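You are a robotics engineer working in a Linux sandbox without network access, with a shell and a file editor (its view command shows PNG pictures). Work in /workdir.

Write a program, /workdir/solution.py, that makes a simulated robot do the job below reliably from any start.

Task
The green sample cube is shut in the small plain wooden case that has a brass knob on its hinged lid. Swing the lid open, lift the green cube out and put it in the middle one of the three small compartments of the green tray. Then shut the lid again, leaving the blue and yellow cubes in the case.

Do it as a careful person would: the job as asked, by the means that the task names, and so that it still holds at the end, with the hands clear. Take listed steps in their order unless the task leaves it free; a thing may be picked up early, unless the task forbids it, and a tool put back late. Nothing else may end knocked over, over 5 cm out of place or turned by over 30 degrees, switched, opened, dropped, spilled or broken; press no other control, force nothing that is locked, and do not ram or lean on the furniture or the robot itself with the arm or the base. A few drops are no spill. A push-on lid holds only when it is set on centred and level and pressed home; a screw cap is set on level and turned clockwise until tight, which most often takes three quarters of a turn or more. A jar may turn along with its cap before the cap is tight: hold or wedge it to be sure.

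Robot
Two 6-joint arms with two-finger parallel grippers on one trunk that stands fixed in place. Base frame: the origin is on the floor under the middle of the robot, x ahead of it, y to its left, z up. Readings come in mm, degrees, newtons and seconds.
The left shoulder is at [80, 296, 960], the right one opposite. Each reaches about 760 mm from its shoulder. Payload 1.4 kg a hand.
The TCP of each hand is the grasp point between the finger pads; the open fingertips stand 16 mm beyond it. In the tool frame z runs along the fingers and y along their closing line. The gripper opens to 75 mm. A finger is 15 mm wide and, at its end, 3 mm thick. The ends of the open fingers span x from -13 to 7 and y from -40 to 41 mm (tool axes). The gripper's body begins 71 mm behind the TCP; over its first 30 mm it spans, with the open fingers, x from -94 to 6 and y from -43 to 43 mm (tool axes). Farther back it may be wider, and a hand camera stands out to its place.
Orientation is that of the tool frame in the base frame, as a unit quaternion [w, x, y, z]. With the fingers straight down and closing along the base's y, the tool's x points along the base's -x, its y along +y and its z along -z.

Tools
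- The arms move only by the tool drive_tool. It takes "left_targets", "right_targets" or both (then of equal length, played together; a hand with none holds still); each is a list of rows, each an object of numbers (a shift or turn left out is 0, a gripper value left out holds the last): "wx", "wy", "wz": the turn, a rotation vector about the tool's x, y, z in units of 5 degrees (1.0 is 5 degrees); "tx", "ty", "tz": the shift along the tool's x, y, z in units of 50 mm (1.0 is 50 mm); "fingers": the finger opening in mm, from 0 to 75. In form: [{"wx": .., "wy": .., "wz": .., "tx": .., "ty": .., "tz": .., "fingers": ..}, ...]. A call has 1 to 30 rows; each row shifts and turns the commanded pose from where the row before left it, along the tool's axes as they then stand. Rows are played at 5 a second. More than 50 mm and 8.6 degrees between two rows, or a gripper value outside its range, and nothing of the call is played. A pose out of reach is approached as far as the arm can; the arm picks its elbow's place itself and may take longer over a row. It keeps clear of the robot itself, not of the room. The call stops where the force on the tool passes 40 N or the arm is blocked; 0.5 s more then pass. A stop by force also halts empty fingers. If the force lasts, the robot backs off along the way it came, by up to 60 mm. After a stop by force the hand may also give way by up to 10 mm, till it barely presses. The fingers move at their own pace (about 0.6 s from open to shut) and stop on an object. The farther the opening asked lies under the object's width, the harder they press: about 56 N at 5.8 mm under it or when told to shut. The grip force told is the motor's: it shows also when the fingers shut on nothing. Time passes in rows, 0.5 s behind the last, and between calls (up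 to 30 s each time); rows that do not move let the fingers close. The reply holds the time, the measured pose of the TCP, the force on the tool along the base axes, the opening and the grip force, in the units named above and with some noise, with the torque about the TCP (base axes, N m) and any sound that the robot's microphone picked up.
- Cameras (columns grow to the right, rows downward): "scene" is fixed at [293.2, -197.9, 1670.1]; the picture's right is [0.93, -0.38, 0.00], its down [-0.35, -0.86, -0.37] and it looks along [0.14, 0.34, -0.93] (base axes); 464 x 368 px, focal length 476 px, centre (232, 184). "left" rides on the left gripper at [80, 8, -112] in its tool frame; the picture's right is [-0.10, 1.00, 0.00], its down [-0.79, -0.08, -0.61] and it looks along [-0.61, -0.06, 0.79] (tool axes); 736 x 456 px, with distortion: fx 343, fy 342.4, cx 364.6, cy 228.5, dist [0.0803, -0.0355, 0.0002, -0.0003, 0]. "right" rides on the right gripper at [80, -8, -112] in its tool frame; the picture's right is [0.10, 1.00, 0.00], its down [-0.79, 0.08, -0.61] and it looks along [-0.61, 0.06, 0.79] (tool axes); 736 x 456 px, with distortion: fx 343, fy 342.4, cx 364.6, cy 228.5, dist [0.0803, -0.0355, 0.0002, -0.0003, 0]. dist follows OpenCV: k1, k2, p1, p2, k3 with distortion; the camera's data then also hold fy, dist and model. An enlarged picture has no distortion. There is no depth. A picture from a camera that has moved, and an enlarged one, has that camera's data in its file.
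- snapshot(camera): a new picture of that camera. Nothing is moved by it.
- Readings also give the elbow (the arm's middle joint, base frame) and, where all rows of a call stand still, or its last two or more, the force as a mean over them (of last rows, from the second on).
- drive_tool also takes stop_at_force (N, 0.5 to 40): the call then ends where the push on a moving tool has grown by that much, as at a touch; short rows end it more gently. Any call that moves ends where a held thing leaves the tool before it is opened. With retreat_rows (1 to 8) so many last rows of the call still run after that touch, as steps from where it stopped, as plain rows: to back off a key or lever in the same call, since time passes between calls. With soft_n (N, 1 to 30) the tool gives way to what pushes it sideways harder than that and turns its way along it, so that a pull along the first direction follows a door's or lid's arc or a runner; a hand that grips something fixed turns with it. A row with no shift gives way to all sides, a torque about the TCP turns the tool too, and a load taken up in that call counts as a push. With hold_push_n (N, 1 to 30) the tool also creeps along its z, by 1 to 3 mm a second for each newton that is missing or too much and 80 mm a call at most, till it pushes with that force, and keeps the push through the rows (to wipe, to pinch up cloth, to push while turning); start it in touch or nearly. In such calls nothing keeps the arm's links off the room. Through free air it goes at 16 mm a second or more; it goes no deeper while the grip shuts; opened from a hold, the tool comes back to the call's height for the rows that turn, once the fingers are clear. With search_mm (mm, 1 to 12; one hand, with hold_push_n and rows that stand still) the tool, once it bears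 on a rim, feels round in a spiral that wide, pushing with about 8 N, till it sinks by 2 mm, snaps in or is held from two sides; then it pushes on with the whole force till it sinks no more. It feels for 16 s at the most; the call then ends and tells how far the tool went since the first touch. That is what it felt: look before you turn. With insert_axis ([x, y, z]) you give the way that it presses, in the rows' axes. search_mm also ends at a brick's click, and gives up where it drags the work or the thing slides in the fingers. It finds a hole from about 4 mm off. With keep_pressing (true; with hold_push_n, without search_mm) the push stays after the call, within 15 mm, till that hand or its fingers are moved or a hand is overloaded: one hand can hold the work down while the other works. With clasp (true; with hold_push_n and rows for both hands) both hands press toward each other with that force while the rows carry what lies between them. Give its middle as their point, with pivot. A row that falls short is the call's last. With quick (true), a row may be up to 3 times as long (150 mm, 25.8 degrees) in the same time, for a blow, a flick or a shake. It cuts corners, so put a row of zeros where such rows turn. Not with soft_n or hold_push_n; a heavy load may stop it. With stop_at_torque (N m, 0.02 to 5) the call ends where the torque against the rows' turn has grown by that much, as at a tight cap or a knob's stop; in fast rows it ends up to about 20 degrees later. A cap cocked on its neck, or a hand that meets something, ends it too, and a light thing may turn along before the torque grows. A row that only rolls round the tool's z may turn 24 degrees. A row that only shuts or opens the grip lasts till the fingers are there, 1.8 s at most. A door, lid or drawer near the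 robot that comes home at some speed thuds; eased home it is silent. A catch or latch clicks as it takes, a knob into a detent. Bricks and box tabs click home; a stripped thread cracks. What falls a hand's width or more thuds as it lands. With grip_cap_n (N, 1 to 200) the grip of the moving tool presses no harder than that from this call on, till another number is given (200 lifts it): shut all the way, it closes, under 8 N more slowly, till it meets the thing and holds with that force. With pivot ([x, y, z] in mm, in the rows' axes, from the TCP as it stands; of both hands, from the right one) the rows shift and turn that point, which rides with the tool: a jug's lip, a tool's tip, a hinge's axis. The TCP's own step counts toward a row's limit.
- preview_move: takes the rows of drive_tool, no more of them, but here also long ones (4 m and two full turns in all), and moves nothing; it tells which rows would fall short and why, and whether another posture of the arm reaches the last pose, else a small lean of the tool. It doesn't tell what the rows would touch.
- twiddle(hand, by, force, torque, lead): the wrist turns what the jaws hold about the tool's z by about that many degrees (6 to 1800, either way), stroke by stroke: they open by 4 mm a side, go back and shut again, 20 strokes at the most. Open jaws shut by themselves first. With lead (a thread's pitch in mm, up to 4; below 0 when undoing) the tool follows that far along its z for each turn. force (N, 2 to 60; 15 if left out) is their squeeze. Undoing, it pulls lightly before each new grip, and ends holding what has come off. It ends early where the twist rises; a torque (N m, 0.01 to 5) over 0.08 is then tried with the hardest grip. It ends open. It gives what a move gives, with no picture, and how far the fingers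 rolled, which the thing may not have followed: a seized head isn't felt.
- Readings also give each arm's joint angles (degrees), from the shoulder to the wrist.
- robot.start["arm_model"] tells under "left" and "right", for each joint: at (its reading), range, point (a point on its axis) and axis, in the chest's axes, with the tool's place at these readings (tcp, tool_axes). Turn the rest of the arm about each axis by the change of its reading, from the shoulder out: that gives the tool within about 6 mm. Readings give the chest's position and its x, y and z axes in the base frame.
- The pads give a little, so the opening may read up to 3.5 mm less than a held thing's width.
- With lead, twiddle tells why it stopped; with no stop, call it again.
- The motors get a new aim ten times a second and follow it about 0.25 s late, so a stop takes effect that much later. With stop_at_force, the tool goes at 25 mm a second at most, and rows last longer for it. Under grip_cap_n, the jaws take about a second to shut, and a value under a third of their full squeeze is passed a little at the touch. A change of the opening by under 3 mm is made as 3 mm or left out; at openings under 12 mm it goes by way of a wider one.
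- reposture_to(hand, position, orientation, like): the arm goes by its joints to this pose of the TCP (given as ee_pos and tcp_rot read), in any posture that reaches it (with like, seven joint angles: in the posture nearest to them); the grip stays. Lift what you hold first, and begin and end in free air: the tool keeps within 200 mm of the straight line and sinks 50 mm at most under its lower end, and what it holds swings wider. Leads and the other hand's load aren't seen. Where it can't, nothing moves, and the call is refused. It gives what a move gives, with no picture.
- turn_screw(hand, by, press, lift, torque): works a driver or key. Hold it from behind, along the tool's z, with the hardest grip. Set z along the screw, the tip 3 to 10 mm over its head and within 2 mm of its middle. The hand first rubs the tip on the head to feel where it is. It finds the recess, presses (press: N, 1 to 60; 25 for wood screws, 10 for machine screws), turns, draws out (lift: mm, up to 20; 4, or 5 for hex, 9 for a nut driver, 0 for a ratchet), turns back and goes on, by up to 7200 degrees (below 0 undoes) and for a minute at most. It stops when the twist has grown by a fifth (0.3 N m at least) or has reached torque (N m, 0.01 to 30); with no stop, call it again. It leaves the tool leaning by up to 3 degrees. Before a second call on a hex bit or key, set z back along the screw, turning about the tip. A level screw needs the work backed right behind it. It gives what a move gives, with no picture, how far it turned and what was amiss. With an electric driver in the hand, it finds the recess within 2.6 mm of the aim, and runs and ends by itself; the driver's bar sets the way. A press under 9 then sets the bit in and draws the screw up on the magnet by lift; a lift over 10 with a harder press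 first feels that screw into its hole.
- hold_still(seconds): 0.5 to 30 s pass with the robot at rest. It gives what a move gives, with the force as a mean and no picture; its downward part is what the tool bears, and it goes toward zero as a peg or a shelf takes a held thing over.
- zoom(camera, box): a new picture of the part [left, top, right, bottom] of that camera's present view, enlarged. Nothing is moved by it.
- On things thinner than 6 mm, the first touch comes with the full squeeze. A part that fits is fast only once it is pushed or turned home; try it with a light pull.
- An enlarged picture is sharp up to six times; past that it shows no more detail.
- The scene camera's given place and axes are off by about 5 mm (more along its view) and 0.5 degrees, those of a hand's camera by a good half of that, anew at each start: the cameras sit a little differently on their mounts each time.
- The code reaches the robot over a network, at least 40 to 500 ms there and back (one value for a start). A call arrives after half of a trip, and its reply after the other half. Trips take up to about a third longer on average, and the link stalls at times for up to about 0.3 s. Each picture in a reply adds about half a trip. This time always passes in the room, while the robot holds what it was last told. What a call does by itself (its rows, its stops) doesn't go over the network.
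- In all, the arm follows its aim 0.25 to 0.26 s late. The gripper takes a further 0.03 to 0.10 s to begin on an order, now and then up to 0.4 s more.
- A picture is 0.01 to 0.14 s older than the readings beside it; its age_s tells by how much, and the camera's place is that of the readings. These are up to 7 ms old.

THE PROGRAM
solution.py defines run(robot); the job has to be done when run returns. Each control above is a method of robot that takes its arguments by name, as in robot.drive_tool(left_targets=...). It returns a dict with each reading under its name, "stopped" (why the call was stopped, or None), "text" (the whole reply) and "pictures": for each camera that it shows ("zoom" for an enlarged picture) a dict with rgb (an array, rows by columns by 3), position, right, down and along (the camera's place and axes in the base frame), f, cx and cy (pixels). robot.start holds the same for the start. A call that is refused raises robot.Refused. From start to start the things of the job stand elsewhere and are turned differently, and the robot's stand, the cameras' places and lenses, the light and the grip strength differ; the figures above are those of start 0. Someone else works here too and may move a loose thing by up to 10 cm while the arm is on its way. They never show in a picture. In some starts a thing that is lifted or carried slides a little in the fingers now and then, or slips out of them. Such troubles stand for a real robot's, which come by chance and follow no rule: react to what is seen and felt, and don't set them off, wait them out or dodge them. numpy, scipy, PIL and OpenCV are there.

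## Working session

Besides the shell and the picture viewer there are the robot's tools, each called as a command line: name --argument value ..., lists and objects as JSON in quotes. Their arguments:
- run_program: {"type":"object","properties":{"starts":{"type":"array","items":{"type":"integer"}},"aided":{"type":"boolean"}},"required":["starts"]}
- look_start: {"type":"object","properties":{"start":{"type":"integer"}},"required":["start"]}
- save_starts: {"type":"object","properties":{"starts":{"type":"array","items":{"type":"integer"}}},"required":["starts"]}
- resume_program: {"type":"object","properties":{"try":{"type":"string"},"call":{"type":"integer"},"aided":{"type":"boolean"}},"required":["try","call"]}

Start 0 reads:
t: 0.0
left_ee_pos: [307.3, 247.0, 1008.9]
left_tcp_rot: [0.0, -0.001, 1.0, -0.003]
left_wrist_force: [0.0, 0.9, 0.9]
left_moment: [-0.03, 0.0, 0.02]
left_opening: 75.0
left_grasp_force: 0.0
left_joint angles: [10.1, 5.4, 0.0, 92.3, 82.2, 89.7, 10.2]
left_elbow: [104.0, 292.0, 1223.1]
right_ee_pos: [259.8, -85.4, 1009.2]
right_tcp_rot: [0.002, -0.002, 1.0, 0.001]
right_wrist_force: [-0.2, 0.5, 0.4]
right_moment: [0.0, -0.02, 0.02]
right_opening: 75.0
right_grasp_force: 0.1
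right_joint angles: [41.5, 11.7, 0.0, 84.9, 83.1, 90.1, 41.3]
right_elbow: [115.0, -250.9, 1219.0]
chest position: [0.0, 0.1, 959.7]
chest axes: [[1.0, 0.0, 0.0], [0.0, 1.0, 0.0], [0.0, 0.0, 1.0]]
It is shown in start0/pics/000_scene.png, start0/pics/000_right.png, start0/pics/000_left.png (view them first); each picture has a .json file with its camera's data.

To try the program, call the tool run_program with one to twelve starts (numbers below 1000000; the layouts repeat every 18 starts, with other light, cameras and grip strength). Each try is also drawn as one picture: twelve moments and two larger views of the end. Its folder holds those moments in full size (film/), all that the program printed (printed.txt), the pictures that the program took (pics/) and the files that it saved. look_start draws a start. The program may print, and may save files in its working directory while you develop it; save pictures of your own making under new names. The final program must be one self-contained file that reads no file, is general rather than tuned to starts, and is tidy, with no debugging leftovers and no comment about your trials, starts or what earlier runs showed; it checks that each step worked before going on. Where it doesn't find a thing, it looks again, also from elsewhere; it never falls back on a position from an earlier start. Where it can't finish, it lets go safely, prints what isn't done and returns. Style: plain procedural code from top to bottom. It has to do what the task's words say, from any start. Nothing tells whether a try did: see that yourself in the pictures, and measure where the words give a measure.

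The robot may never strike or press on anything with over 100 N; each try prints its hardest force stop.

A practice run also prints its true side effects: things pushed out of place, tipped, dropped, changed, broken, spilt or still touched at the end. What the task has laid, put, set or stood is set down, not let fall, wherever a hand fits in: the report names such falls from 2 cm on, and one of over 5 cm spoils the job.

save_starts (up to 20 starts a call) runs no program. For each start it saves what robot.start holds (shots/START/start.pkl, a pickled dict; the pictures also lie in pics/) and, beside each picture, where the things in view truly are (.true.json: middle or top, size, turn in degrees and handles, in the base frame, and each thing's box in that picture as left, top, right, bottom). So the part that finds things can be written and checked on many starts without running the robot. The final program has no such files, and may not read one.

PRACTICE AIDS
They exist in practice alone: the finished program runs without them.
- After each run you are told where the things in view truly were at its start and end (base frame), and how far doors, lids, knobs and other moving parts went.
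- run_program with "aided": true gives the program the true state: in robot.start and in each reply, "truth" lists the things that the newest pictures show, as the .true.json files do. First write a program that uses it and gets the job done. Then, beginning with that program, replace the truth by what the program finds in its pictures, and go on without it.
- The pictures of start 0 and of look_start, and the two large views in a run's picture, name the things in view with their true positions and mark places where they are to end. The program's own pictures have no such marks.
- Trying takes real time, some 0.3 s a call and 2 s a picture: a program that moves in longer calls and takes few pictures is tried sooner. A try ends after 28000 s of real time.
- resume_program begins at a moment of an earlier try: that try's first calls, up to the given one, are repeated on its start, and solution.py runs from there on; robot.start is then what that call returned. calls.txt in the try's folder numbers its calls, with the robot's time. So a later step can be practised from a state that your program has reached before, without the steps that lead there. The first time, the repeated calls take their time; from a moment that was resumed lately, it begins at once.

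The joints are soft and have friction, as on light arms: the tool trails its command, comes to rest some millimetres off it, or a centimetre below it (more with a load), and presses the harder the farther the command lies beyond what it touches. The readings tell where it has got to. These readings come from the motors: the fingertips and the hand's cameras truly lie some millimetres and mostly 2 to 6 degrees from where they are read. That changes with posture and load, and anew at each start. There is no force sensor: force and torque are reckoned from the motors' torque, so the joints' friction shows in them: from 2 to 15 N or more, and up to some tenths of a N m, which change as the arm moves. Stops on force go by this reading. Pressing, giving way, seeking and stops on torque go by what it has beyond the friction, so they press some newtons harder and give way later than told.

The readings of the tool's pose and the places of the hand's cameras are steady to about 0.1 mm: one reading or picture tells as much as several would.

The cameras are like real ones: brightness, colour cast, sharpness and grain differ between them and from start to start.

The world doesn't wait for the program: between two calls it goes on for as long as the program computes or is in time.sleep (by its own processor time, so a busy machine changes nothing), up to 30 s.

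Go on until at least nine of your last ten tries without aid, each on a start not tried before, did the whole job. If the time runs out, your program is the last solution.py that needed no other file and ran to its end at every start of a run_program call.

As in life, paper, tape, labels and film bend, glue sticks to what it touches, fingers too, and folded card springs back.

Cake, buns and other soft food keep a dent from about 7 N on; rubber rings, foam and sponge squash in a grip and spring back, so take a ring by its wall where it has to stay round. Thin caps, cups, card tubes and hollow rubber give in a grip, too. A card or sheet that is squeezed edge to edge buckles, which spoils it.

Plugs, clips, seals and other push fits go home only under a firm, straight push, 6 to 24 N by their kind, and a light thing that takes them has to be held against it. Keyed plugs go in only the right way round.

```bash
cd /workdir; ls -laR . | head -50; cat start0/pics/*.json; nproc; free -g; python3 -c "import cv2, numpy, scipy; print(cv2.__version__, numpy.__version__, scipy.__version__)"
```

```text
.:
total 16
drwxr-xr-x  4 agent agent 4096 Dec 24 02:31 .
drwxr-xr-x 22 root  root  4096 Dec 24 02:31 ..
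drwxr-xr-x  2 agent agent 4096 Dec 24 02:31 pics
drwxr-xr-x  3 agent agent 4096 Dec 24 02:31 start0

./pics:
total 8
drwxr-xr-x 2 agent agent 4096 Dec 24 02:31 .
drwxr-xr-x 4 agent agent 4096 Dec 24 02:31 ..

./start0:
total 12
drwxr-xr-x 3 agent agent 4096 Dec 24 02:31 .
drwxr-xr-x 4 agent agent 4096 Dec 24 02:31 ..
drwxr-xr-x 2 agent agent 4096 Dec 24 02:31 pics

./start0/pics:
total 1064
drwxr-xr-x 2 agent agent   4096 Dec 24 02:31 .
drwxr-xr-x 3 agent agent   4096 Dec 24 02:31 ..
-rw-r--r-- 1 agent agent    277 Jan  1  1970 000_left.json
-rw-r--r-- 1 agent agent 405963 Jan  1  1970 000_left.png
-rw-r--r-- 1 agent agent    276 Jan  1  1970 000_right.json
-rw-r--r-- 1 agent agent 378473 Jan  1  1970 000_right.png
-rw-r--r-- 1 agent agent    194 Jan  1  1970 000_scene.json
-rw-r--r-- 1 agent agent 276462 Jan  1  1970 000_scene.png
{"position": [227.0, 255.5, 1120.1], "right": [0.0964, 0.9953, -0.0069], "down": [0.7863, -0.0719, 0.6136], "along": [0.6103, -0.0645, -0.7895], "f": 343.0, "cx": 364.6, "cy": 228.5, "fy": 342.4, "dist": [0.0803, -0.0355, 0.0002, -0.0003, 0], "model": "radial", "age_s": 0.034}{"position": [179.6, -93.7, 1120.9], "right": [-0.1004, 0.9949, -0.0003], "down": [0.7832, 0.0792, 0.6166], "along": [0.6135, 0.0617, -0.7873], "f": 343.0, "cx": 364.6, "cy": 228.5, "fy": 342.4, "dist": [0.0803, -0.0355, 0.0002, -0.0003, 0], "model": "radial", "age_s": 0.026}{"position": [293.2, -197.9, 1670.1], "right": [0.9257, -0.3782, 0.0], "down": [-0.3517, -0.8609, -0.3676], "along": [0.139, 0.3403, -0.93], "f": 476.2, "cx": 232.0, "cy": 184.0, "age_s": 0.083}2
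               total        used        free      shared  buff/cache   available
Mem:               3           0           3           0           0           3
Swap:              0           0           0
4.12.0 2.3.5 1.16.1
```

View /workdir/start0/pics/000_scene.png

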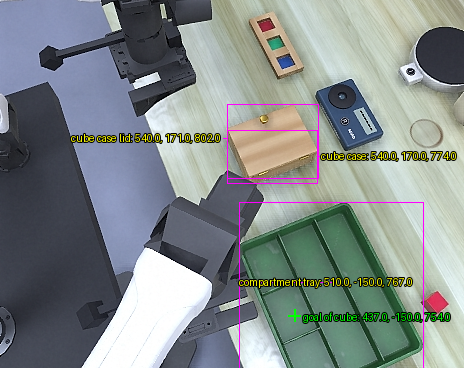

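View /workdir/start0/pics/000_right.png

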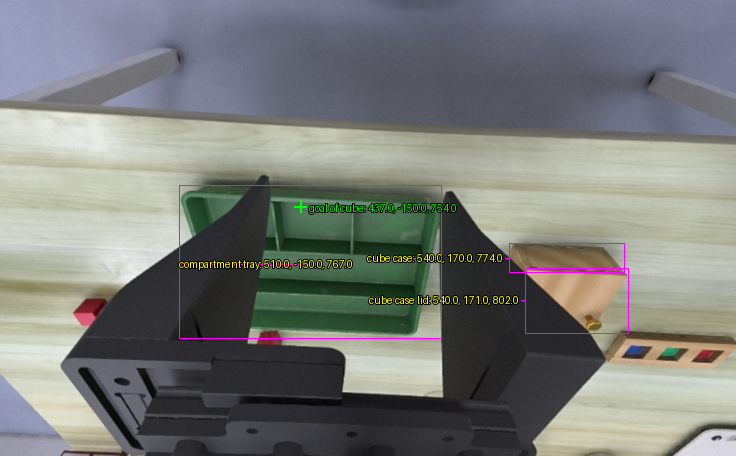

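View /workdir/start0/pics/000_left.png

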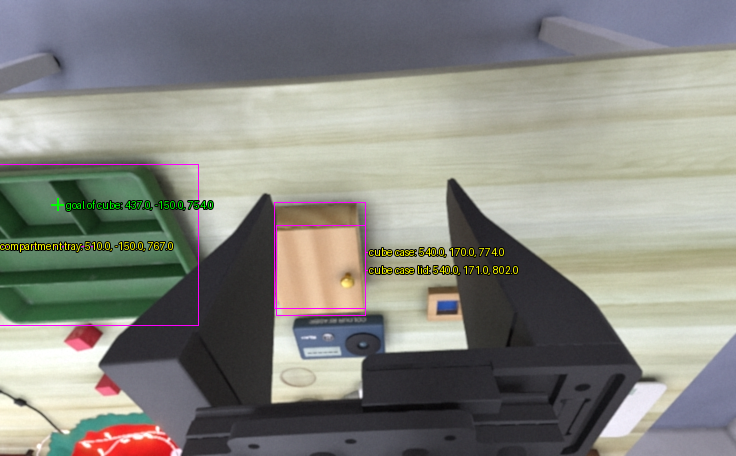

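save_starts --starts '[0,1,2,3,4,5,6,7,8,9,10,11,12,13,14,15,16,17]'

```text
shots/0: start.pkl, pics/000_scene.true.json, pics/000_right.true.json, pics/000_left.true.json
shots/1: start.pkl, pics/000_scene.true.json, pics/000_right.true.json, pics/000_left.true.json
shots/2: start.pkl, pics/000_scene.true.json, pics/000_right.true.json, pics/000_left.true.json
shots/3: start.pkl, pics/000_scene.true.json, pics/000_right.true.json, pics/000_left.true.json
shots/4: start.pkl, pics/000_scene.true.json, pics/000_right.true.json, pics/000_left.true.json
shots/5: start.pkl, pics/000_scene.true.json, pics/000_right.true.json, pics/000_left.true.json
shots/6: start.pkl, pics/000_scene.true.json, pics/000_right.true.json, pics/000_left.true.json
shots/7: start.pkl, pics/000_scene.true.json, pics/000_right.true.json, pics/000_left.true.json
shots/8: start.pkl, pics/000_scene.true.json, pics/000_right.true.json, pics/000_left.true.json
shots/9: start.pkl, pics/000_scene.true.json, pics/000_right.true.json, pics/000_left.true.json
shots/10: start.pkl, pics/000_scene.true.json, pics/000_right.true.json, pics/000_left.true.json
shots/11: start.pkl, pics/000_scene.true.json, pics/000_right.true.json, pics/000_left.true.json
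shots/12: start.pkl, pics/000_scene.true.json, pics/000_right.true.json, pics/000_left.true.json
shots/13: start.pkl, pics/000_scene.true.json, pics/000_right.true.json, pics/000_left.true.json
shots/14: start.pkl, pics/000_scene.true.json, pics/000_right.true.json, pics/000_left.true.json
shots/15: start.pkl, pics/000_scene.true.json, pics/000_right.true.json, pics/000_left.true.json
shots/16: start.pkl, pics/000_scene.true.json, pics/000_right.true.json, pics/000_left.true.json
shots/17: start.pkl, pics/000_scene.true.json, pics/000_right.true.json, pics/000_left.true.json
```

```bash
cd /workdir; ls shots/0 shots/0/pics; for f in shots/0/pics/*.true.json; do echo $f; cat $f; echo; done; python3 -c "
import pickle
d=pickle.load(open('shots/0/start.pkl','rb'))
for k,v in d.items():
    if k=='pictures':
        for c,p in v.items(): print(c,{a:(b.shape if a=='rgb' else b) for a,b in p.items()})
    else: print(k,v)
"
```

```text
shots/0:
pics
start.pkl

shots/0/pics:
000_left.json
000_left.png
000_left.true.json
000_right.json
000_right.png
000_right.true.json
000_scene.json
000_scene.png
000_scene.true.json
shots/0/pics/000_left.true.json
{"time_s": 0.0, "things": [{"name": "cube case lid", "centre": [540.0, 171.0, 802.0], "handles": [[540.0, 212.0, 819.0]], "moves": "turns", "axis": [1.0, 0.0, 0.0], "pivot": [540.0, 111.0, 798.0], "now": -0.0, "shut_open": [0.0, 105.0], "box": [276, 225, 365, 315]}, {"name": "tray's small middle compartment", "top": [437.0, -150.0, 754.0], "size": [84.0, 66.0], "yaw": -90.0}, {"name": "cube case", "centre": [540.0, 170.0, 774.0], "size": [150.0, 116.0, 48.0], "yaw": -180.0, "tilt": 0, "foot_top_z": [750.0, 798.0], "box": [274, 202, 365, 308]}, {"name": "compartment tray", "centre": [510.0, -150.0, 767.0], "size": [300.0, 240.0, 35.0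], "yaw": -90.0, "tilt": 0, "foot_top_z": [750.0, 785.0], "box": [-13, 164, 198, 325]}]}
shots/0/pics/000_right.true.json
{"time_s": 0.0, "things": [{"name": "cube case lid", "centre": [540.0, 171.0, 802.0], "handles": [[540.0, 212.0, 819.0]], "moves": "turns", "axis": [1.0, 0.0, 0.0], "pivot": [540.0, 111.0, 798.0], "now": -0.0, "shut_open": [0.0, 105.0], "box": [525, 268, 628, 333]}, {"name": "tray's small middle compartment", "top": [437.0, -150.0, 754.0], "size": [84.0, 66.0], "yaw": -90.0}, {"name": "cube case", "centre": [540.0, 170.0, 774.0], "size": [150.0, 116.0, 48.0], "yaw": -180.0, "tilt": 0, "foot_top_z": [750.0, 798.0], "box": [509, 243, 624, 272]}, {"name": "compartment tray", "centre": [510.0, -150.0, 767.0], "size": [300.0, 240.0, 35.0], "yaw": -90.0, "tilt": 0, "foot_top_z": [750.0, 785.0], "box": [179, 185, 441, 338]}]}
shots/0/pics/000_scene.true.json
{"time_s": 0.0, "things": [{"name": "cube case lid", "centre": [540.0, 171.0, 802.0], "handles": [[540.0, 212.0, 819.0]], "moves": "turns", "axis": [1.0, 0.0, 0.0], "pivot": [540.0, 111.0, 798.0], "now": -0.0, "shut_open": [0.0, 105.0], "box": [227, 104, 318, 178]}, {"name": "tray's small middle compartment", "top": [437.0, -150.0, 754.0], "size": [84.0, 66.0], "yaw": -90.0}, {"name": "cube case", "centre": [540.0, 170.0, 774.0], "size": [150.0, 116.0, 48.0], "yaw": -180.0, "tilt": 0, "foot_top_z": [750.0, 798.0], "box": [227, 130, 317, 183]}, {"name": "compartment tray", "centre": [510.0, -150.0, 767.0], "size": [300.0, 240.0, 35.0], "yaw": -90.0, "tilt": 0, "foot_top_z": [750.0, 785.0], "box": [239, 202, 423, 368]}]}
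stopped None
text t: 0.0
left_ee_pos: [307.3, 247.0, 1008.9]
left_tcp_rot: [0.0, -0.001, 1.0, -0.003]
left_wrist_force: [0.0, 0.9, 0.9]
left_moment: [-0.03, 0.0, 0.02]
left_opening: 75.0
left_grasp_force: 0.0
left_joint angles: [10.1, 5.4, 0.0, 92.3, 82.2, 89.7, 10.2]
left_elbow: [104.0, 292.0, 1223.1]
right_ee_pos: [259.8, -85.4, 1009.2]
right_tcp_rot: [0.002, -0.002, 1.0, 0.001]
right_wrist_force: [-0.2, 0.5, 0.4]
right_moment: [0.0, -0.02, 0.02]
right_opening: 75.0
right_grasp_force: 0.1
right_joint angles: [41.5, 11.7, 0.0, 84.9, 83.1, 90.1, 41.3]
right_elbow: [115.0, -250.9, 1219.0]
chest position: [0.0, 0.1, 959.7]
chest axes: [[1.0, 0.0, 0.0], [0.0, 1.0, 0.0], [0.0, 0.0, 1.0]]
t 0.0
left_ee_pos [307.3, 247.0, 1008.9]
left_tcp_rot [0.0, -0.001, 1.0, -0.003]
left_wrist_force [0.0, 0.9, 0.9]
left_moment [-0.03, 0.0, 0.02]
left_opening 75.0
left_grasp_force 0.0
left_joint angles [10.1, 5.4, 0.0, 92.3, 82.2, 89.7, 10.2]
left_elbow [104.0, 292.0, 1223.1]
right_ee_pos [259.8, -85.4, 1009.2]
right_tcp_rot [0.002, -0.002, 1.0, 0.001]
right_wrist_force [-0.2, 0.5, 0.4]
right_moment [0.0, -0.02, 0.02]
right_opening 75.0
right_grasp_force 0.1
right_joint angles [41.5, 11.7, 0.0, 84.9, 83.1, 90.1, 41.3]
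right_elbow [115.0, -250.9, 1219.0]
chest position [0.0, 0.1, 959.7]
chest axes [[1.0, 0.0, 0.0], [0.0, 1.0, 0.0], [0.0, 0.0, 1.0]]
scene {'position': array([ 293.2, -197.9, 1670.1]), 'right': array([ 0.9257, -0.3782,  0.    ]), 'down': array([-0.3517, -0.8609, -0.3676]), 'along': array([ 0.139 ,  0.3403, -0.93  ]), 'f': 476.2, 'cx': 232.0, 'cy': 184.0, 'age_s': 0.083, 'rgb': (368, 464, 3)}
right {'position': array([ 179.6,  -93.7, 1120.9]), 'right': array([-1.004e-01,  9.949e-01, -3.000e-04]), 'down': array([0.7832, 0.0792, 0.6166]), 'along': array([ 0.6135,  0.0617, -0.7873]), 'f': 343.0, 'cx': 364.6, 'cy': 228.5, 'fy': 342.4, 'dist': array([ 0.0803, -0.0355,  0.0002, -0.0003,  0.    ]), 'model': 'radial', 'age_s': 0.026, 'rgb': (456, 736, 3)}
left {'position': array([ 227. ,  255.5, 1120.1]), 'right': array([ 0.0964,  0.9953, -0.0069]), 'down': array([ 0.7863, -0.0719,  0.6136]), 'along': array([ 0.6103, -0.0645, -0.7895]), 'f': 343.0, 'cx': 364.6, 'cy': 228.5, 'fy': 342.4, 'dist': array([ 0.0803, -0.0355,  0.0002, -0.0003,  0.    ]), 'model': 'radial', 'age_s': 0.034, 'rgb': (456, 736, 3)}
arm_model {'left': {'at': [10.12, 5.4, 0.0, 92.35, 82.15, 89.65, 10.21], 'range': [[-148.0, 173.0], [-88.0, 118.0], [0.0, 0.0], [2.0, 175.0], [-88.0, 88.0], [2.0, 178.0], [-118.0, 118.0]], 'point': [[60.0, 300.0, -40.9], [79.7, 296.5, 0.0], [79.7, 296.5, 0.0], [104.1, 292.1, 262.8], [351.1, 248.0, 289.2], [390.1, 241.1, 215.3], [351.2, 247.8, 179.9]], 'axis': [[0.0, 0.0, -1.0], [0.1757, 0.9844, 0.0], [0.0, 0.0, 0.0], [0.1757, 0.9844, 0.0], [0.1757, 0.9844, 0.0], [0.9844, -0.1757, 0.0017], [-0.0006, 0.0063, 1.0]], 'slides': [False, False, False, False, False, False, False], 'tcp': [307.3, 246.9, 48.9], 'tool_axes': [[-1.0, -0.0016, -0.0006], [-0.0016, 1.0, -0.0063], [0.0006, -0.0063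, -1.0]]}, 'right': {'at': [41.45, 11.7, 0.0, 84.94, 83.1, 90.14, 41.27], 'range': [[-148.0, 173.0], [-88.0, 118.0], [0.0, 0.0], [2.0, 175.0], [-88.0, 88.0], [2.0, 178.0], [-118.0, 118.0]], 'point': [[60.0, -300.0, -40.9], [75.0, -286.7, 0.0], [75.0, -286.7, 0.0], [115.1, -251.3, 258.5], [302.7, -85.6, 289.8], [332.6, -59.3, 216.0], [303.2, -85.4, 180.5]], 'axis': [[0.0, 0.0, 1.0], [-0.662, 0.7495, 0.0], [0.0, 0.0, 0.0], [-0.662, 0.7495, 0.0], [-0.662, 0.7495, 0.0], [-0.7495, -0.662, -0.0045], [0.005, 0.0011, -1.0]], 'slides': [False, False, False, False, False, False, False], 'tcp': [259.8, -85.4, 49.3], 'tool_axes': [[-1.0, -0.0031, -0.005], [-0.0031, 1.0, 0.0011], [0.005, 0.0011, -1.0]]}}
```

```bash
cd /workdir; mkdir -p dev; cat > dev/sheet.py <<'E'
import pickle,numpy as np,cv2,sys
ims=[]
for s in range(18):
    d=pickle.load(open(f'shots/{s}/start.pkl','rb'))
    im=np.ascontiguousarray(d['pictures']['scene']['rgb'])
    cv2.putText(im,str(s),(5,25),0,0.9,(255,0,0),2)
    ims.append(im)
for k in range(2):
    g=np.vstack([np.hstack(ims[k*9+r*3:k*9+r*3+3]) for r in range(3)])
    cv2.imwrite(f'dev/sheet{k}.png',g[...,::-1])
E
python3 dev/sheet.py
```

```text
(no output)
```

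View /workdir/dev/sheet0.png

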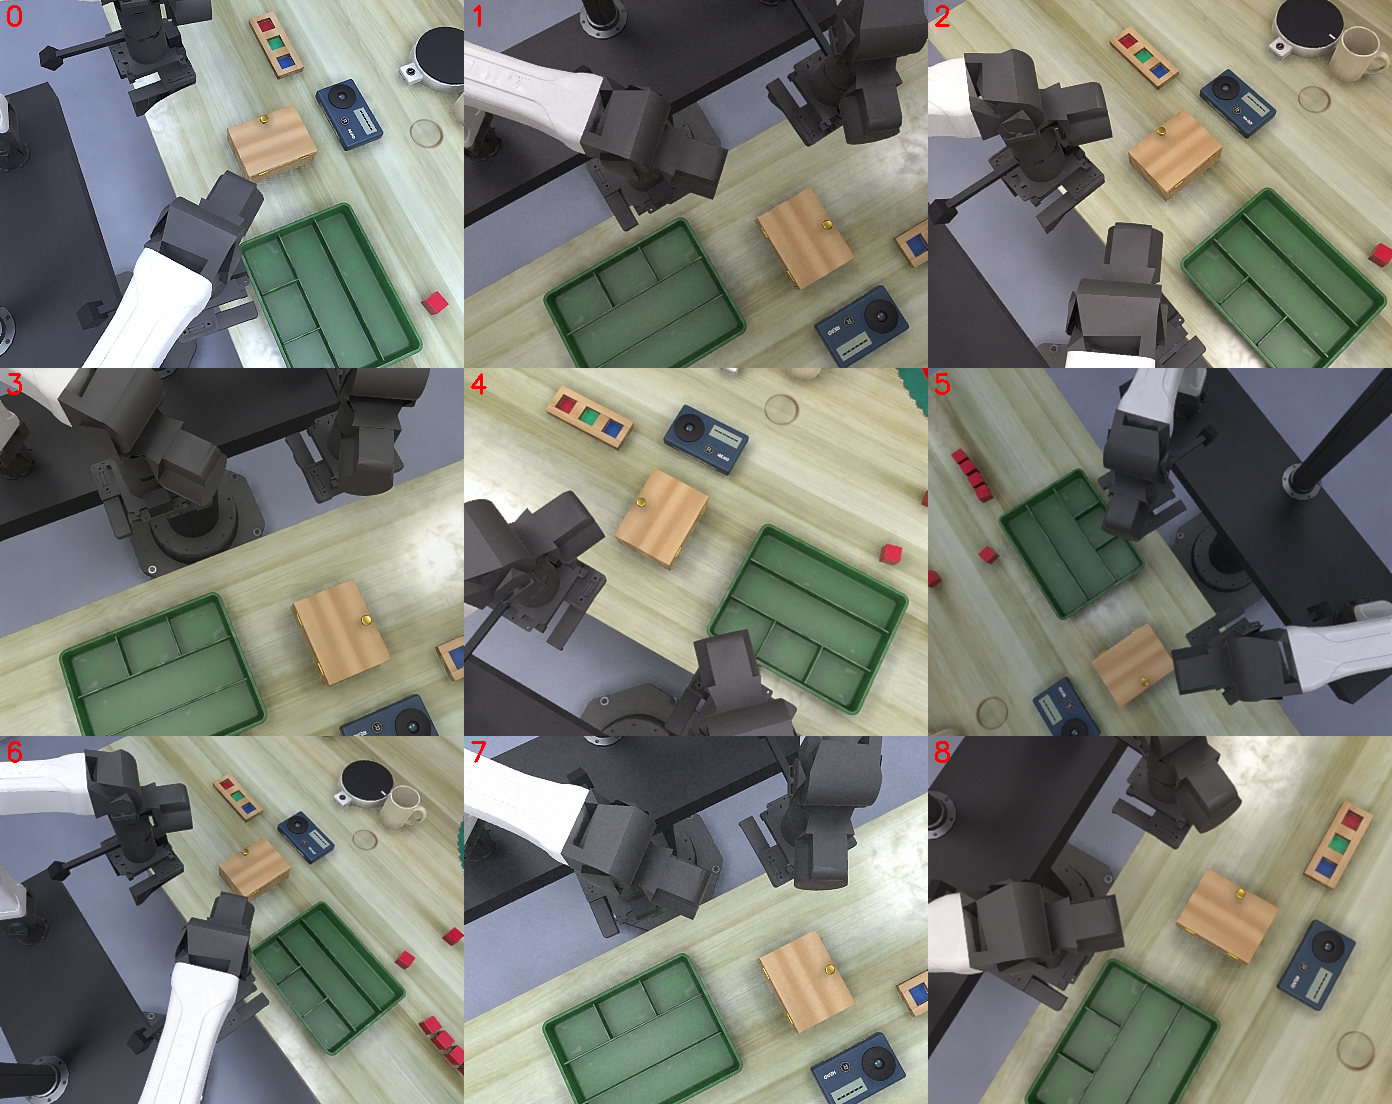

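View /workdir/dev/sheet1.png

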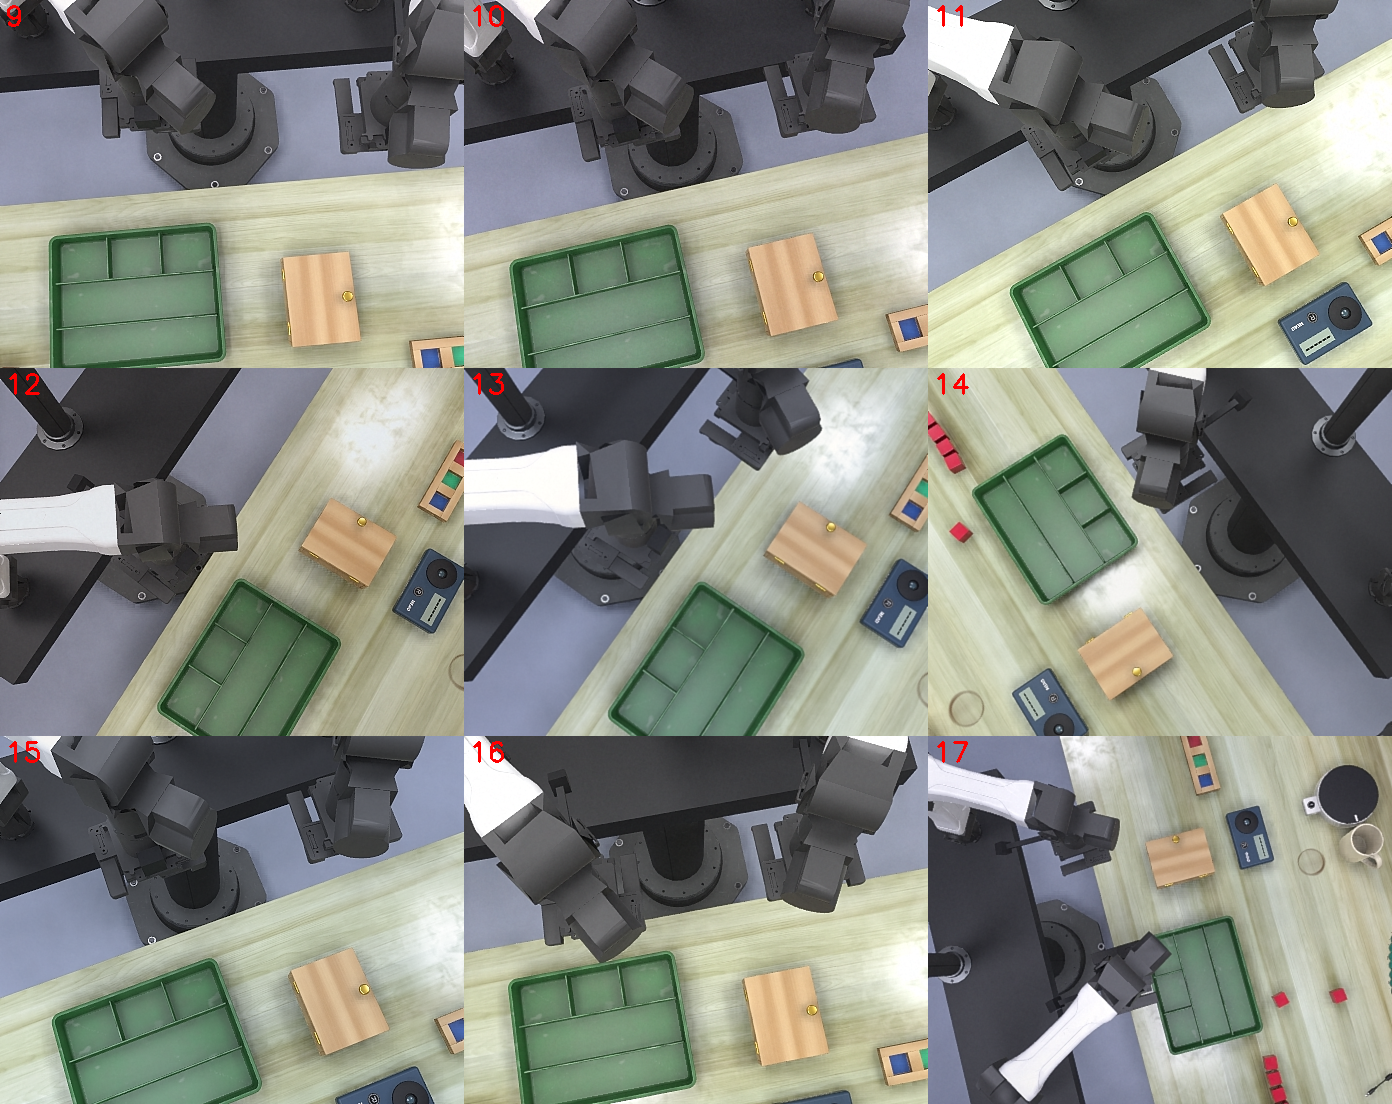

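```bash
cd /workdir; cat > dev/tr.py <<'E'
import json,pickle,sys,numpy as np,os
def truth(s):
    T={}
    for c in ['scene','left','right']:
        for t in json.load(open(f'/workdir/shots/{s}/pics/000_{c}.true.json'))['things']:
            T.setdefault(t['name'],t)
    return T
def start(s): return pickle.load(open(f'/workdir/shots/{s}/start.pkl','rb'))
if __name__=='__main__':
  for s in sorted(int(x) for x in os.listdir('/workdir/shots')):
    T=truth(s); d=start(s)
    l=T['cube case lid'];c=T['cube case'];t=T['compartment tray'];g=T.get("tray's small middle compartment")
    print(s,'case',c['centre'],c['size'],c['yaw'],'knob',l['handles'],'piv',l['pivot'],l['axis'],l['shut_open'],'| tray',t['centre'],t['size'],t['yaw'],g and (g['top'],g['size']), [k for k in T if k not in ('cube case lid','cube case','compartment tray',"tray's small middle compartment")])
    print('    ',d['left_ee_pos'],d['right_ee_pos'],d['chest position'],d['pictures']['scene']['position'],d['pictures']['scene']['f'],d['pictures']['left']['f'])
E
python3 dev/tr.py
```

```text
0 case [540.0, 170.0, 774.0] [150.0, 116.0, 48.0] -180.0 knob [[540.0, 212.0, 819.0]] piv [540.0, 111.0, 798.0] [1.0, 0.0, 0.0] [0.0, 105.0] | tray [510.0, -150.0, 767.0] [300.0, 240.0, 35.0] -90.0 ([437.0, -150.0, 754.0], [84.0, 66.0]) []
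     [307.3, 247.0, 1008.9] [259.8, -85.4, 1009.2] [0.0, 0.1, 959.7] [ 293.2 -197.9 1670.1] 476.2 343.0
1 case [490.0, 120.0, 774.0] [150.0, 116.0, 48.0] 180.0 knob [[490.0, 162.0, 819.0]] piv [490.0, 60.0, 798.0] [1.0, 0.0, 0.0] [0.0, 105.0] | tray [460.0, -200.0, 767.0] [300.0, 240.0, 35.0] -90.0 ([387.0, -200.0, 754.0], [84.0, 66.0]) ['read key']
     [282.1, 176.4, 1009.2] [262.4, -79.2, 1009.2] [0.1, 0.1, 960.1] [ 453.1  -92.4 1688.4] 484.5 343.0
2 case [590.0, 170.0, 774.0] [150.0, 116.0, 48.0] 180.0 knob [[590.0, 212.0, 819.0]] piv [590.0, 110.0, 798.0] [1.0, 0.0, 0.0] [0.0, 105.0] | tray [560.0, -150.0, 767.0] [300.0, 240.0, 35.0] -90.0 ([487.0, -150.0, 754.0], [84.0, 66.0]) []
     [295.5, 155.0, 1009.2] [256.6, -90.6, 1009.1] [-0.1, -0.0, 960.1] [ 270.4 -156.4 1661.8] 489.6 343.0
3 case [540.0, 120.0, 774.0] [150.0, 116.0, 48.0] 180.0 knob [[540.0, 162.0, 819.0]] piv [540.0, 60.0, 798.0] [1.0, 0.0, 0.0] [0.0, 105.0] | tray [510.0, -200.0, 767.0] [300.0, 240.0, 35.0] -90.0 ([437.0, -200.0, 754.0], [84.0, 66.0]) []
     [294.9, 154.6, 1009.0] [256.1, -96.4, 1029.7] [-0.2, 0.1, 960.1] [ 564.6  -91.6 1669.7] 502.8 343.0
4 case [540.0, 170.0, 774.0] [150.0, 116.0, 48.0] 180.0 knob [[540.0, 212.0, 819.0]] piv [540.0, 110.0, 798.0] [1.0, 0.0, 0.0] [0.0, 105.0] | tray [510.0, -150.0, 767.0] [300.0, 240.0, 35.0] -90.0 ([437.0, -150.0, 754.0], [84.0, 66.0]) []
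     [274.5, 190.2, 1032.7] [258.9, -82.4, 1009.2] [-0.1, -0.1, 960.1] [ 324.6  -20.6 1694.4] 505.5 343.0
5 case [490.0, 120.0, 774.0] [150.0, 116.0, 48.0] 180.0 knob [[490.0, 162.0, 819.0]] piv [490.0, 60.0, 798.0] [1.0, 0.0, 0.0] [0.0, 105.0] | tray [460.0, -200.0, 767.0] [300.0, 240.0, 35.0] -90.0 ([387.0, -200.0, 754.0], [84.0, 66.0]) []
     [279.4, 180.6, 1008.9] [253.3, -103.6, 1008.8] [0.1, 0.0, 960.0] [ 400.    93.7 1691. ] 392.2 343.0
6 case [590.0, 170.0, 774.0] [150.0, 116.0, 48.0] 180.0 knob [[590.0, 212.0, 819.0]] piv [590.0, 110.0, 798.0] [1.0, 0.0, 0.0] [0.0, 105.0] | tray [560.0, -150.0, 767.0] [300.0, 240.0, 35.0] -90.0 ([487.0, -150.0, 754.0], [84.0, 66.0]) []
     [280.8, 179.2, 1009.5] [258.6, -89.2, 1009.2] [-0.1, 0.1, 960.1] [ 244.8 -208.7 1641.4] 369.8 343.0
7 case [540.0, 120.0, 774.0] [150.0, 116.0, 48.0] -180.0 knob [[540.0, 162.0, 819.0]] piv [540.0, 61.0, 798.0] [1.0, 0.0, 0.0] [0.0, 105.0] | tray [510.0, -200.0, 767.0] [300.0, 240.0, 35.0] -90.0 ([437.0, -200.0, 754.0], [84.0, 66.0]) []
     [301.4, 142.3, 1009.3] [263.8, -71.4, 1010.0] [-0.1, 0.2, 960.1] [ 479.6  -72.1 1688.5] 486.8 343.0
8 case [490.0, 120.0, 774.0] [150.0, 116.0, 48.0] 180.0 knob [[490.0, 162.0, 819.0]] piv [490.0, 60.0, 798.0] [1.0, 0.0, 0.0] [0.0, 105.0] | tray [460.0, -200.0, 767.0] [300.0, 240.0, 35.0] -90.0 ([387.0, -200.0, 754.0], [84.0, 66.0]) ['read key']
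     [287.3, 168.2, 1009.2] [261.0, -82.6, 1009.7] [0.1, -0.0, 960.0] [ 450.3  -65.9 1687.5] 490.5 343.0
9 case [590.0, 170.0, 774.0] [150.0, 116.0, 48.0] 180.0 knob [[590.0, 212.0, 819.0]] piv [590.0, 110.0, 798.0] [1.0, 0.0, 0.0] [0.0, 105.0] | tray [560.0, -150.0, 767.0] [300.0, 240.0, 35.0] -90.0 ([487.0, -150.0, 754.0], [84.0, 66.0]) []
     [315.6, 235.0, 1009.3] [264.3, -65.0, 1009.4] [-0.0, -0.0, 960.2] [ 567.    15.7 1690.3] 505.5 343.0
10 case [540.0, 120.0, 774.0] [150.0, 116.0, 48.0] 180.0 knob [[540.0, 162.0, 819.0]] piv [540.0, 60.0, 798.0] [1.0, 0.0, 0.0] [0.0, 105.0] | tray [510.0, -200.0, 767.0] [300.0, 240.0, 35.0] -90.0 ([437.0, -200.0, 754.0], [84.0, 66.0]) []
     [283.6, 172.1, 1008.4] [255.1, -96.1, 1008.9] [-0.1, -0.1, 960.1] [ 568.7  -57.  1671.6] 505.5 343.0
11 case [540.0, 120.0, 774.0] [150.0, 116.0, 48.0] 180.0 knob [[540.0, 162.0, 819.0]] piv [540.0, 60.0, 798.0] [1.0, 0.0, 0.0] [0.0, 105.0] | tray [510.0, -200.0, 767.0] [300.0, 240.0, 35.0] -90.0 ([437.0, -200.0, 754.0], [84.0, 66.0]) []
     [281.9, 178.9, 1009.3] [254.9, -99.7, 1008.4] [0.1, 0.1, 960.0] [ 492.8  -85.5 1691.5] 486.9 343.0
12 case [540.0, 120.0, 774.0] [150.0, 116.0, 48.0] 180.0 knob [[540.0, 162.0, 819.0]] piv [540.0, 60.0, 798.0] [1.0, 0.0, 0.0] [0.0, 105.0] | tray [510.0, -200.0, 767.0] [300.0, 240.0, 35.0] -90.0 ([437.0, -200.0, 754.0], [84.0, 66.0]) []
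     [248.0, 479.9, 1007.9] [253.2, -99.7, 1009.8] [-0.1, -0.1, 960.0] [ 456.1 -174.1 1766. ] 505.5 343.0
13 case [540.0, 120.0, 774.0] [150.0, 116.0, 48.0] 180.0 knob [[540.0, 162.0, 819.0]] piv [540.0, 60.0, 798.0] [1.0, 0.0, 0.0] [0.0, 105.0] | tray [510.0, -200.0, 767.0] [300.0, 240.0, 35.0] -90.0 ([437.0, -200.0, 754.0], [84.0, 66.0]) []
     [302.8, 142.3, 1009.6] [262.3, -79.0, 1009.5] [-0.1, 0.0, 960.1] [ 470.2 -173.8 1678.2] 479.7 343.0
14 case [540.0, 120.0, 774.0] [150.0, 116.0, 48.0] 180.0 knob [[540.0, 162.0, 819.0]] piv [540.0, 60.0, 798.0] [1.0, 0.0, 0.0] [0.0, 105.0] | tray [510.0, -200.0, 767.0] [300.0, 240.0, 35.0] -90.0 ([437.0, -200.0, 754.0], [84.0, 66.0]) []
     [247.4, 479.7, 1007.5] [264.3, -70.6, 1009.6] [0.1, 0.1, 960.1] [ 478.2  150.3 1816.4] 505.5 343.0
15 case [540.0, 120.0, 774.0] [150.0, 116.0, 48.0] 180.0 knob [[540.0, 162.0, 819.0]] piv [540.0, 60.0, 798.0] [1.0, 0.0, 0.0] [0.0, 105.0] | tray [510.0, -200.0, 767.0] [300.0, 240.0, 35.0] -90.0 ([437.0, -200.0, 754.0], [84.0, 66.0]) []
     [294.8, 156.9, 1009.6] [254.1, -101.4, 1008.3] [0.0, -0.0, 959.8] [ 585.   -93.  1663.7] 505.5 343.0
16 case [540.0, 120.0, 774.0] [150.0, 116.0, 48.0] 180.0 knob [[540.0, 162.0, 819.0]] piv [540.0, 60.0, 798.0] [1.0, 0.0, 0.0] [0.0, 105.0] | tray [510.0, -200.0, 767.0] [300.0, 240.0, 35.0] -90.0 ([437.0, -200.0, 754.0], [84.0, 66.0]) []
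     [300.1, 145.1, 1009.4] [307.4, -130.6, 1009.4] [0.0, -0.1, 960.0] [ 524.8  -28.8 1681. ] 505.5 343.0
17 case [540.0, 120.0, 774.0] [150.0, 116.0, 48.0] 180.0 knob [[540.0, 162.0, 819.0]] piv [540.0, 60.0, 798.0] [1.0, 0.0, 0.0] [0.0, 105.0] | tray [510.0, -200.0, 767.0] [300.0, 240.0, 35.0] -90.0 ([437.0, -200.0, 754.0], [84.0, 66.0]) []
     [292.5, 161.4, 1008.6] [306.8, -129.7, 1009.6] [-0.1, 0.0, 960.1] [ 423.1 -111.9 2043.5] 505.5 343.0
```

save_starts --starts '[18,19,20,21,22,23,24,25,26,27,28,29,30,31,32,33,34,35,5003,777777]'

```text
shots/18: start.pkl, pics/000_scene.true.json, pics/000_right.true.json, pics/000_left.true.json
shots/19: start.pkl, pics/000_scene.true.json, pics/000_right.true.json, pics/000_left.true.json
shots/20: start.pkl, pics/000_scene.true.json, pics/000_right.true.json, pics/000_left.true.json
shots/21: start.pkl, pics/000_scene.true.json, pics/000_right.true.json, pics/000_left.true.json
shots/22: start.pkl, pics/000_scene.true.json, pics/000_right.true.json, pics/000_left.true.json
shots/23: start.pkl, pics/000_scene.true.json, pics/000_right.true.json, pics/000_left.true.json
shots/24: start.pkl, pics/000_scene.true.json, pics/000_right.true.json, pics/000_left.true.json
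shots/25: start.pkl, pics/000_scene.true.json, pics/000_right.true.json, pics/000_left.true.json
shots/26: start.pkl, pics/000_scene.true.json, pics/000_right.true.json, pics/000_left.true.json
shots/27: start.pkl, pics/000_scene.true.json, pics/000_right.true.json, pics/000_left.true.json
shots/28: start.pkl, pics/000_scene.true.json, pics/000_right.true.json, pics/000_left.true.json
shots/29: start.pkl, pics/000_scene.true.json, pics/000_right.true.json, pics/000_left.true.json
shots/30: start.pkl, pics/000_scene.true.json, pics/000_right.true.json, pics/000_left.true.json
shots/31: start.pkl, pics/000_scene.true.json, pics/000_right.true.json, pics/000_left.true.json
shots/32: start.pkl, pics/000_scene.true.json, pics/000_right.true.json, pics/000_left.true.json
shots/33: start.pkl, pics/000_scene.true.json, pics/000_right.true.json, pics/000_left.true.json
shots/34: start.pkl, pics/000_scene.true.json, pics/000_right.true.json, pics/000_left.true.json
shots/35: start.pkl, pics/000_scene.true.json, pics/000_right.true.json, pics/000_left.true.json
shots/5003: start.pkl, pics/000_scene.true.json, pics/000_right.true.json, pics/000_left.true.json
shots/777777: start.pkl, pics/000_scene.true.json, pics/000_right.true.json, pics/000_left.true.json
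```

look_start --start 1

```text
t: 0.0
left_ee_pos: [282.1, 176.4, 1009.2]
left_tcp_rot: [-0.001, 0.0, 1.0, -0.005]
left_wrist_force: [-0.3, 0.5, -0.1]
left_moment: [-0.03, 0.03, -0.01]
left_opening: 75.0
left_grasp_force: 0.1
left_joint angles: [24.6, 4.7, 0.0, 93.1, 82.0, 89.4, 24.6]
left_elbow: [98.1, 283.1, 1223.1]
right_ee_pos: [262.4, -79.2, 1009.2]
right_tcp_rot: [0.004, 0.0, 1.0, -0.001]
right_wrist_force: [-0.5, 0.2, 0.3]
right_moment: [-0.01, -0.02, -0.03]
right_opening: 75.0
right_grasp_force: 0.1
right_joint angles: [42.1, 13.1, 0.0, 83.2, 83.5, 90.4, 42.0]
right_elbow: [119.0, -247.0, 1217.0]
chest position: [0.1, 0.1, 960.1]
chest axes: [[1.0, -0.0002, 0.0], [0.0002, 1.0, 0.0], [0.0, 0.0, 1.0]]
pictures: runs/003_start1/pics/000_scene.png, runs/003_start1/pics/000_right.png, runs/003_start1/pics/000_left.png
```

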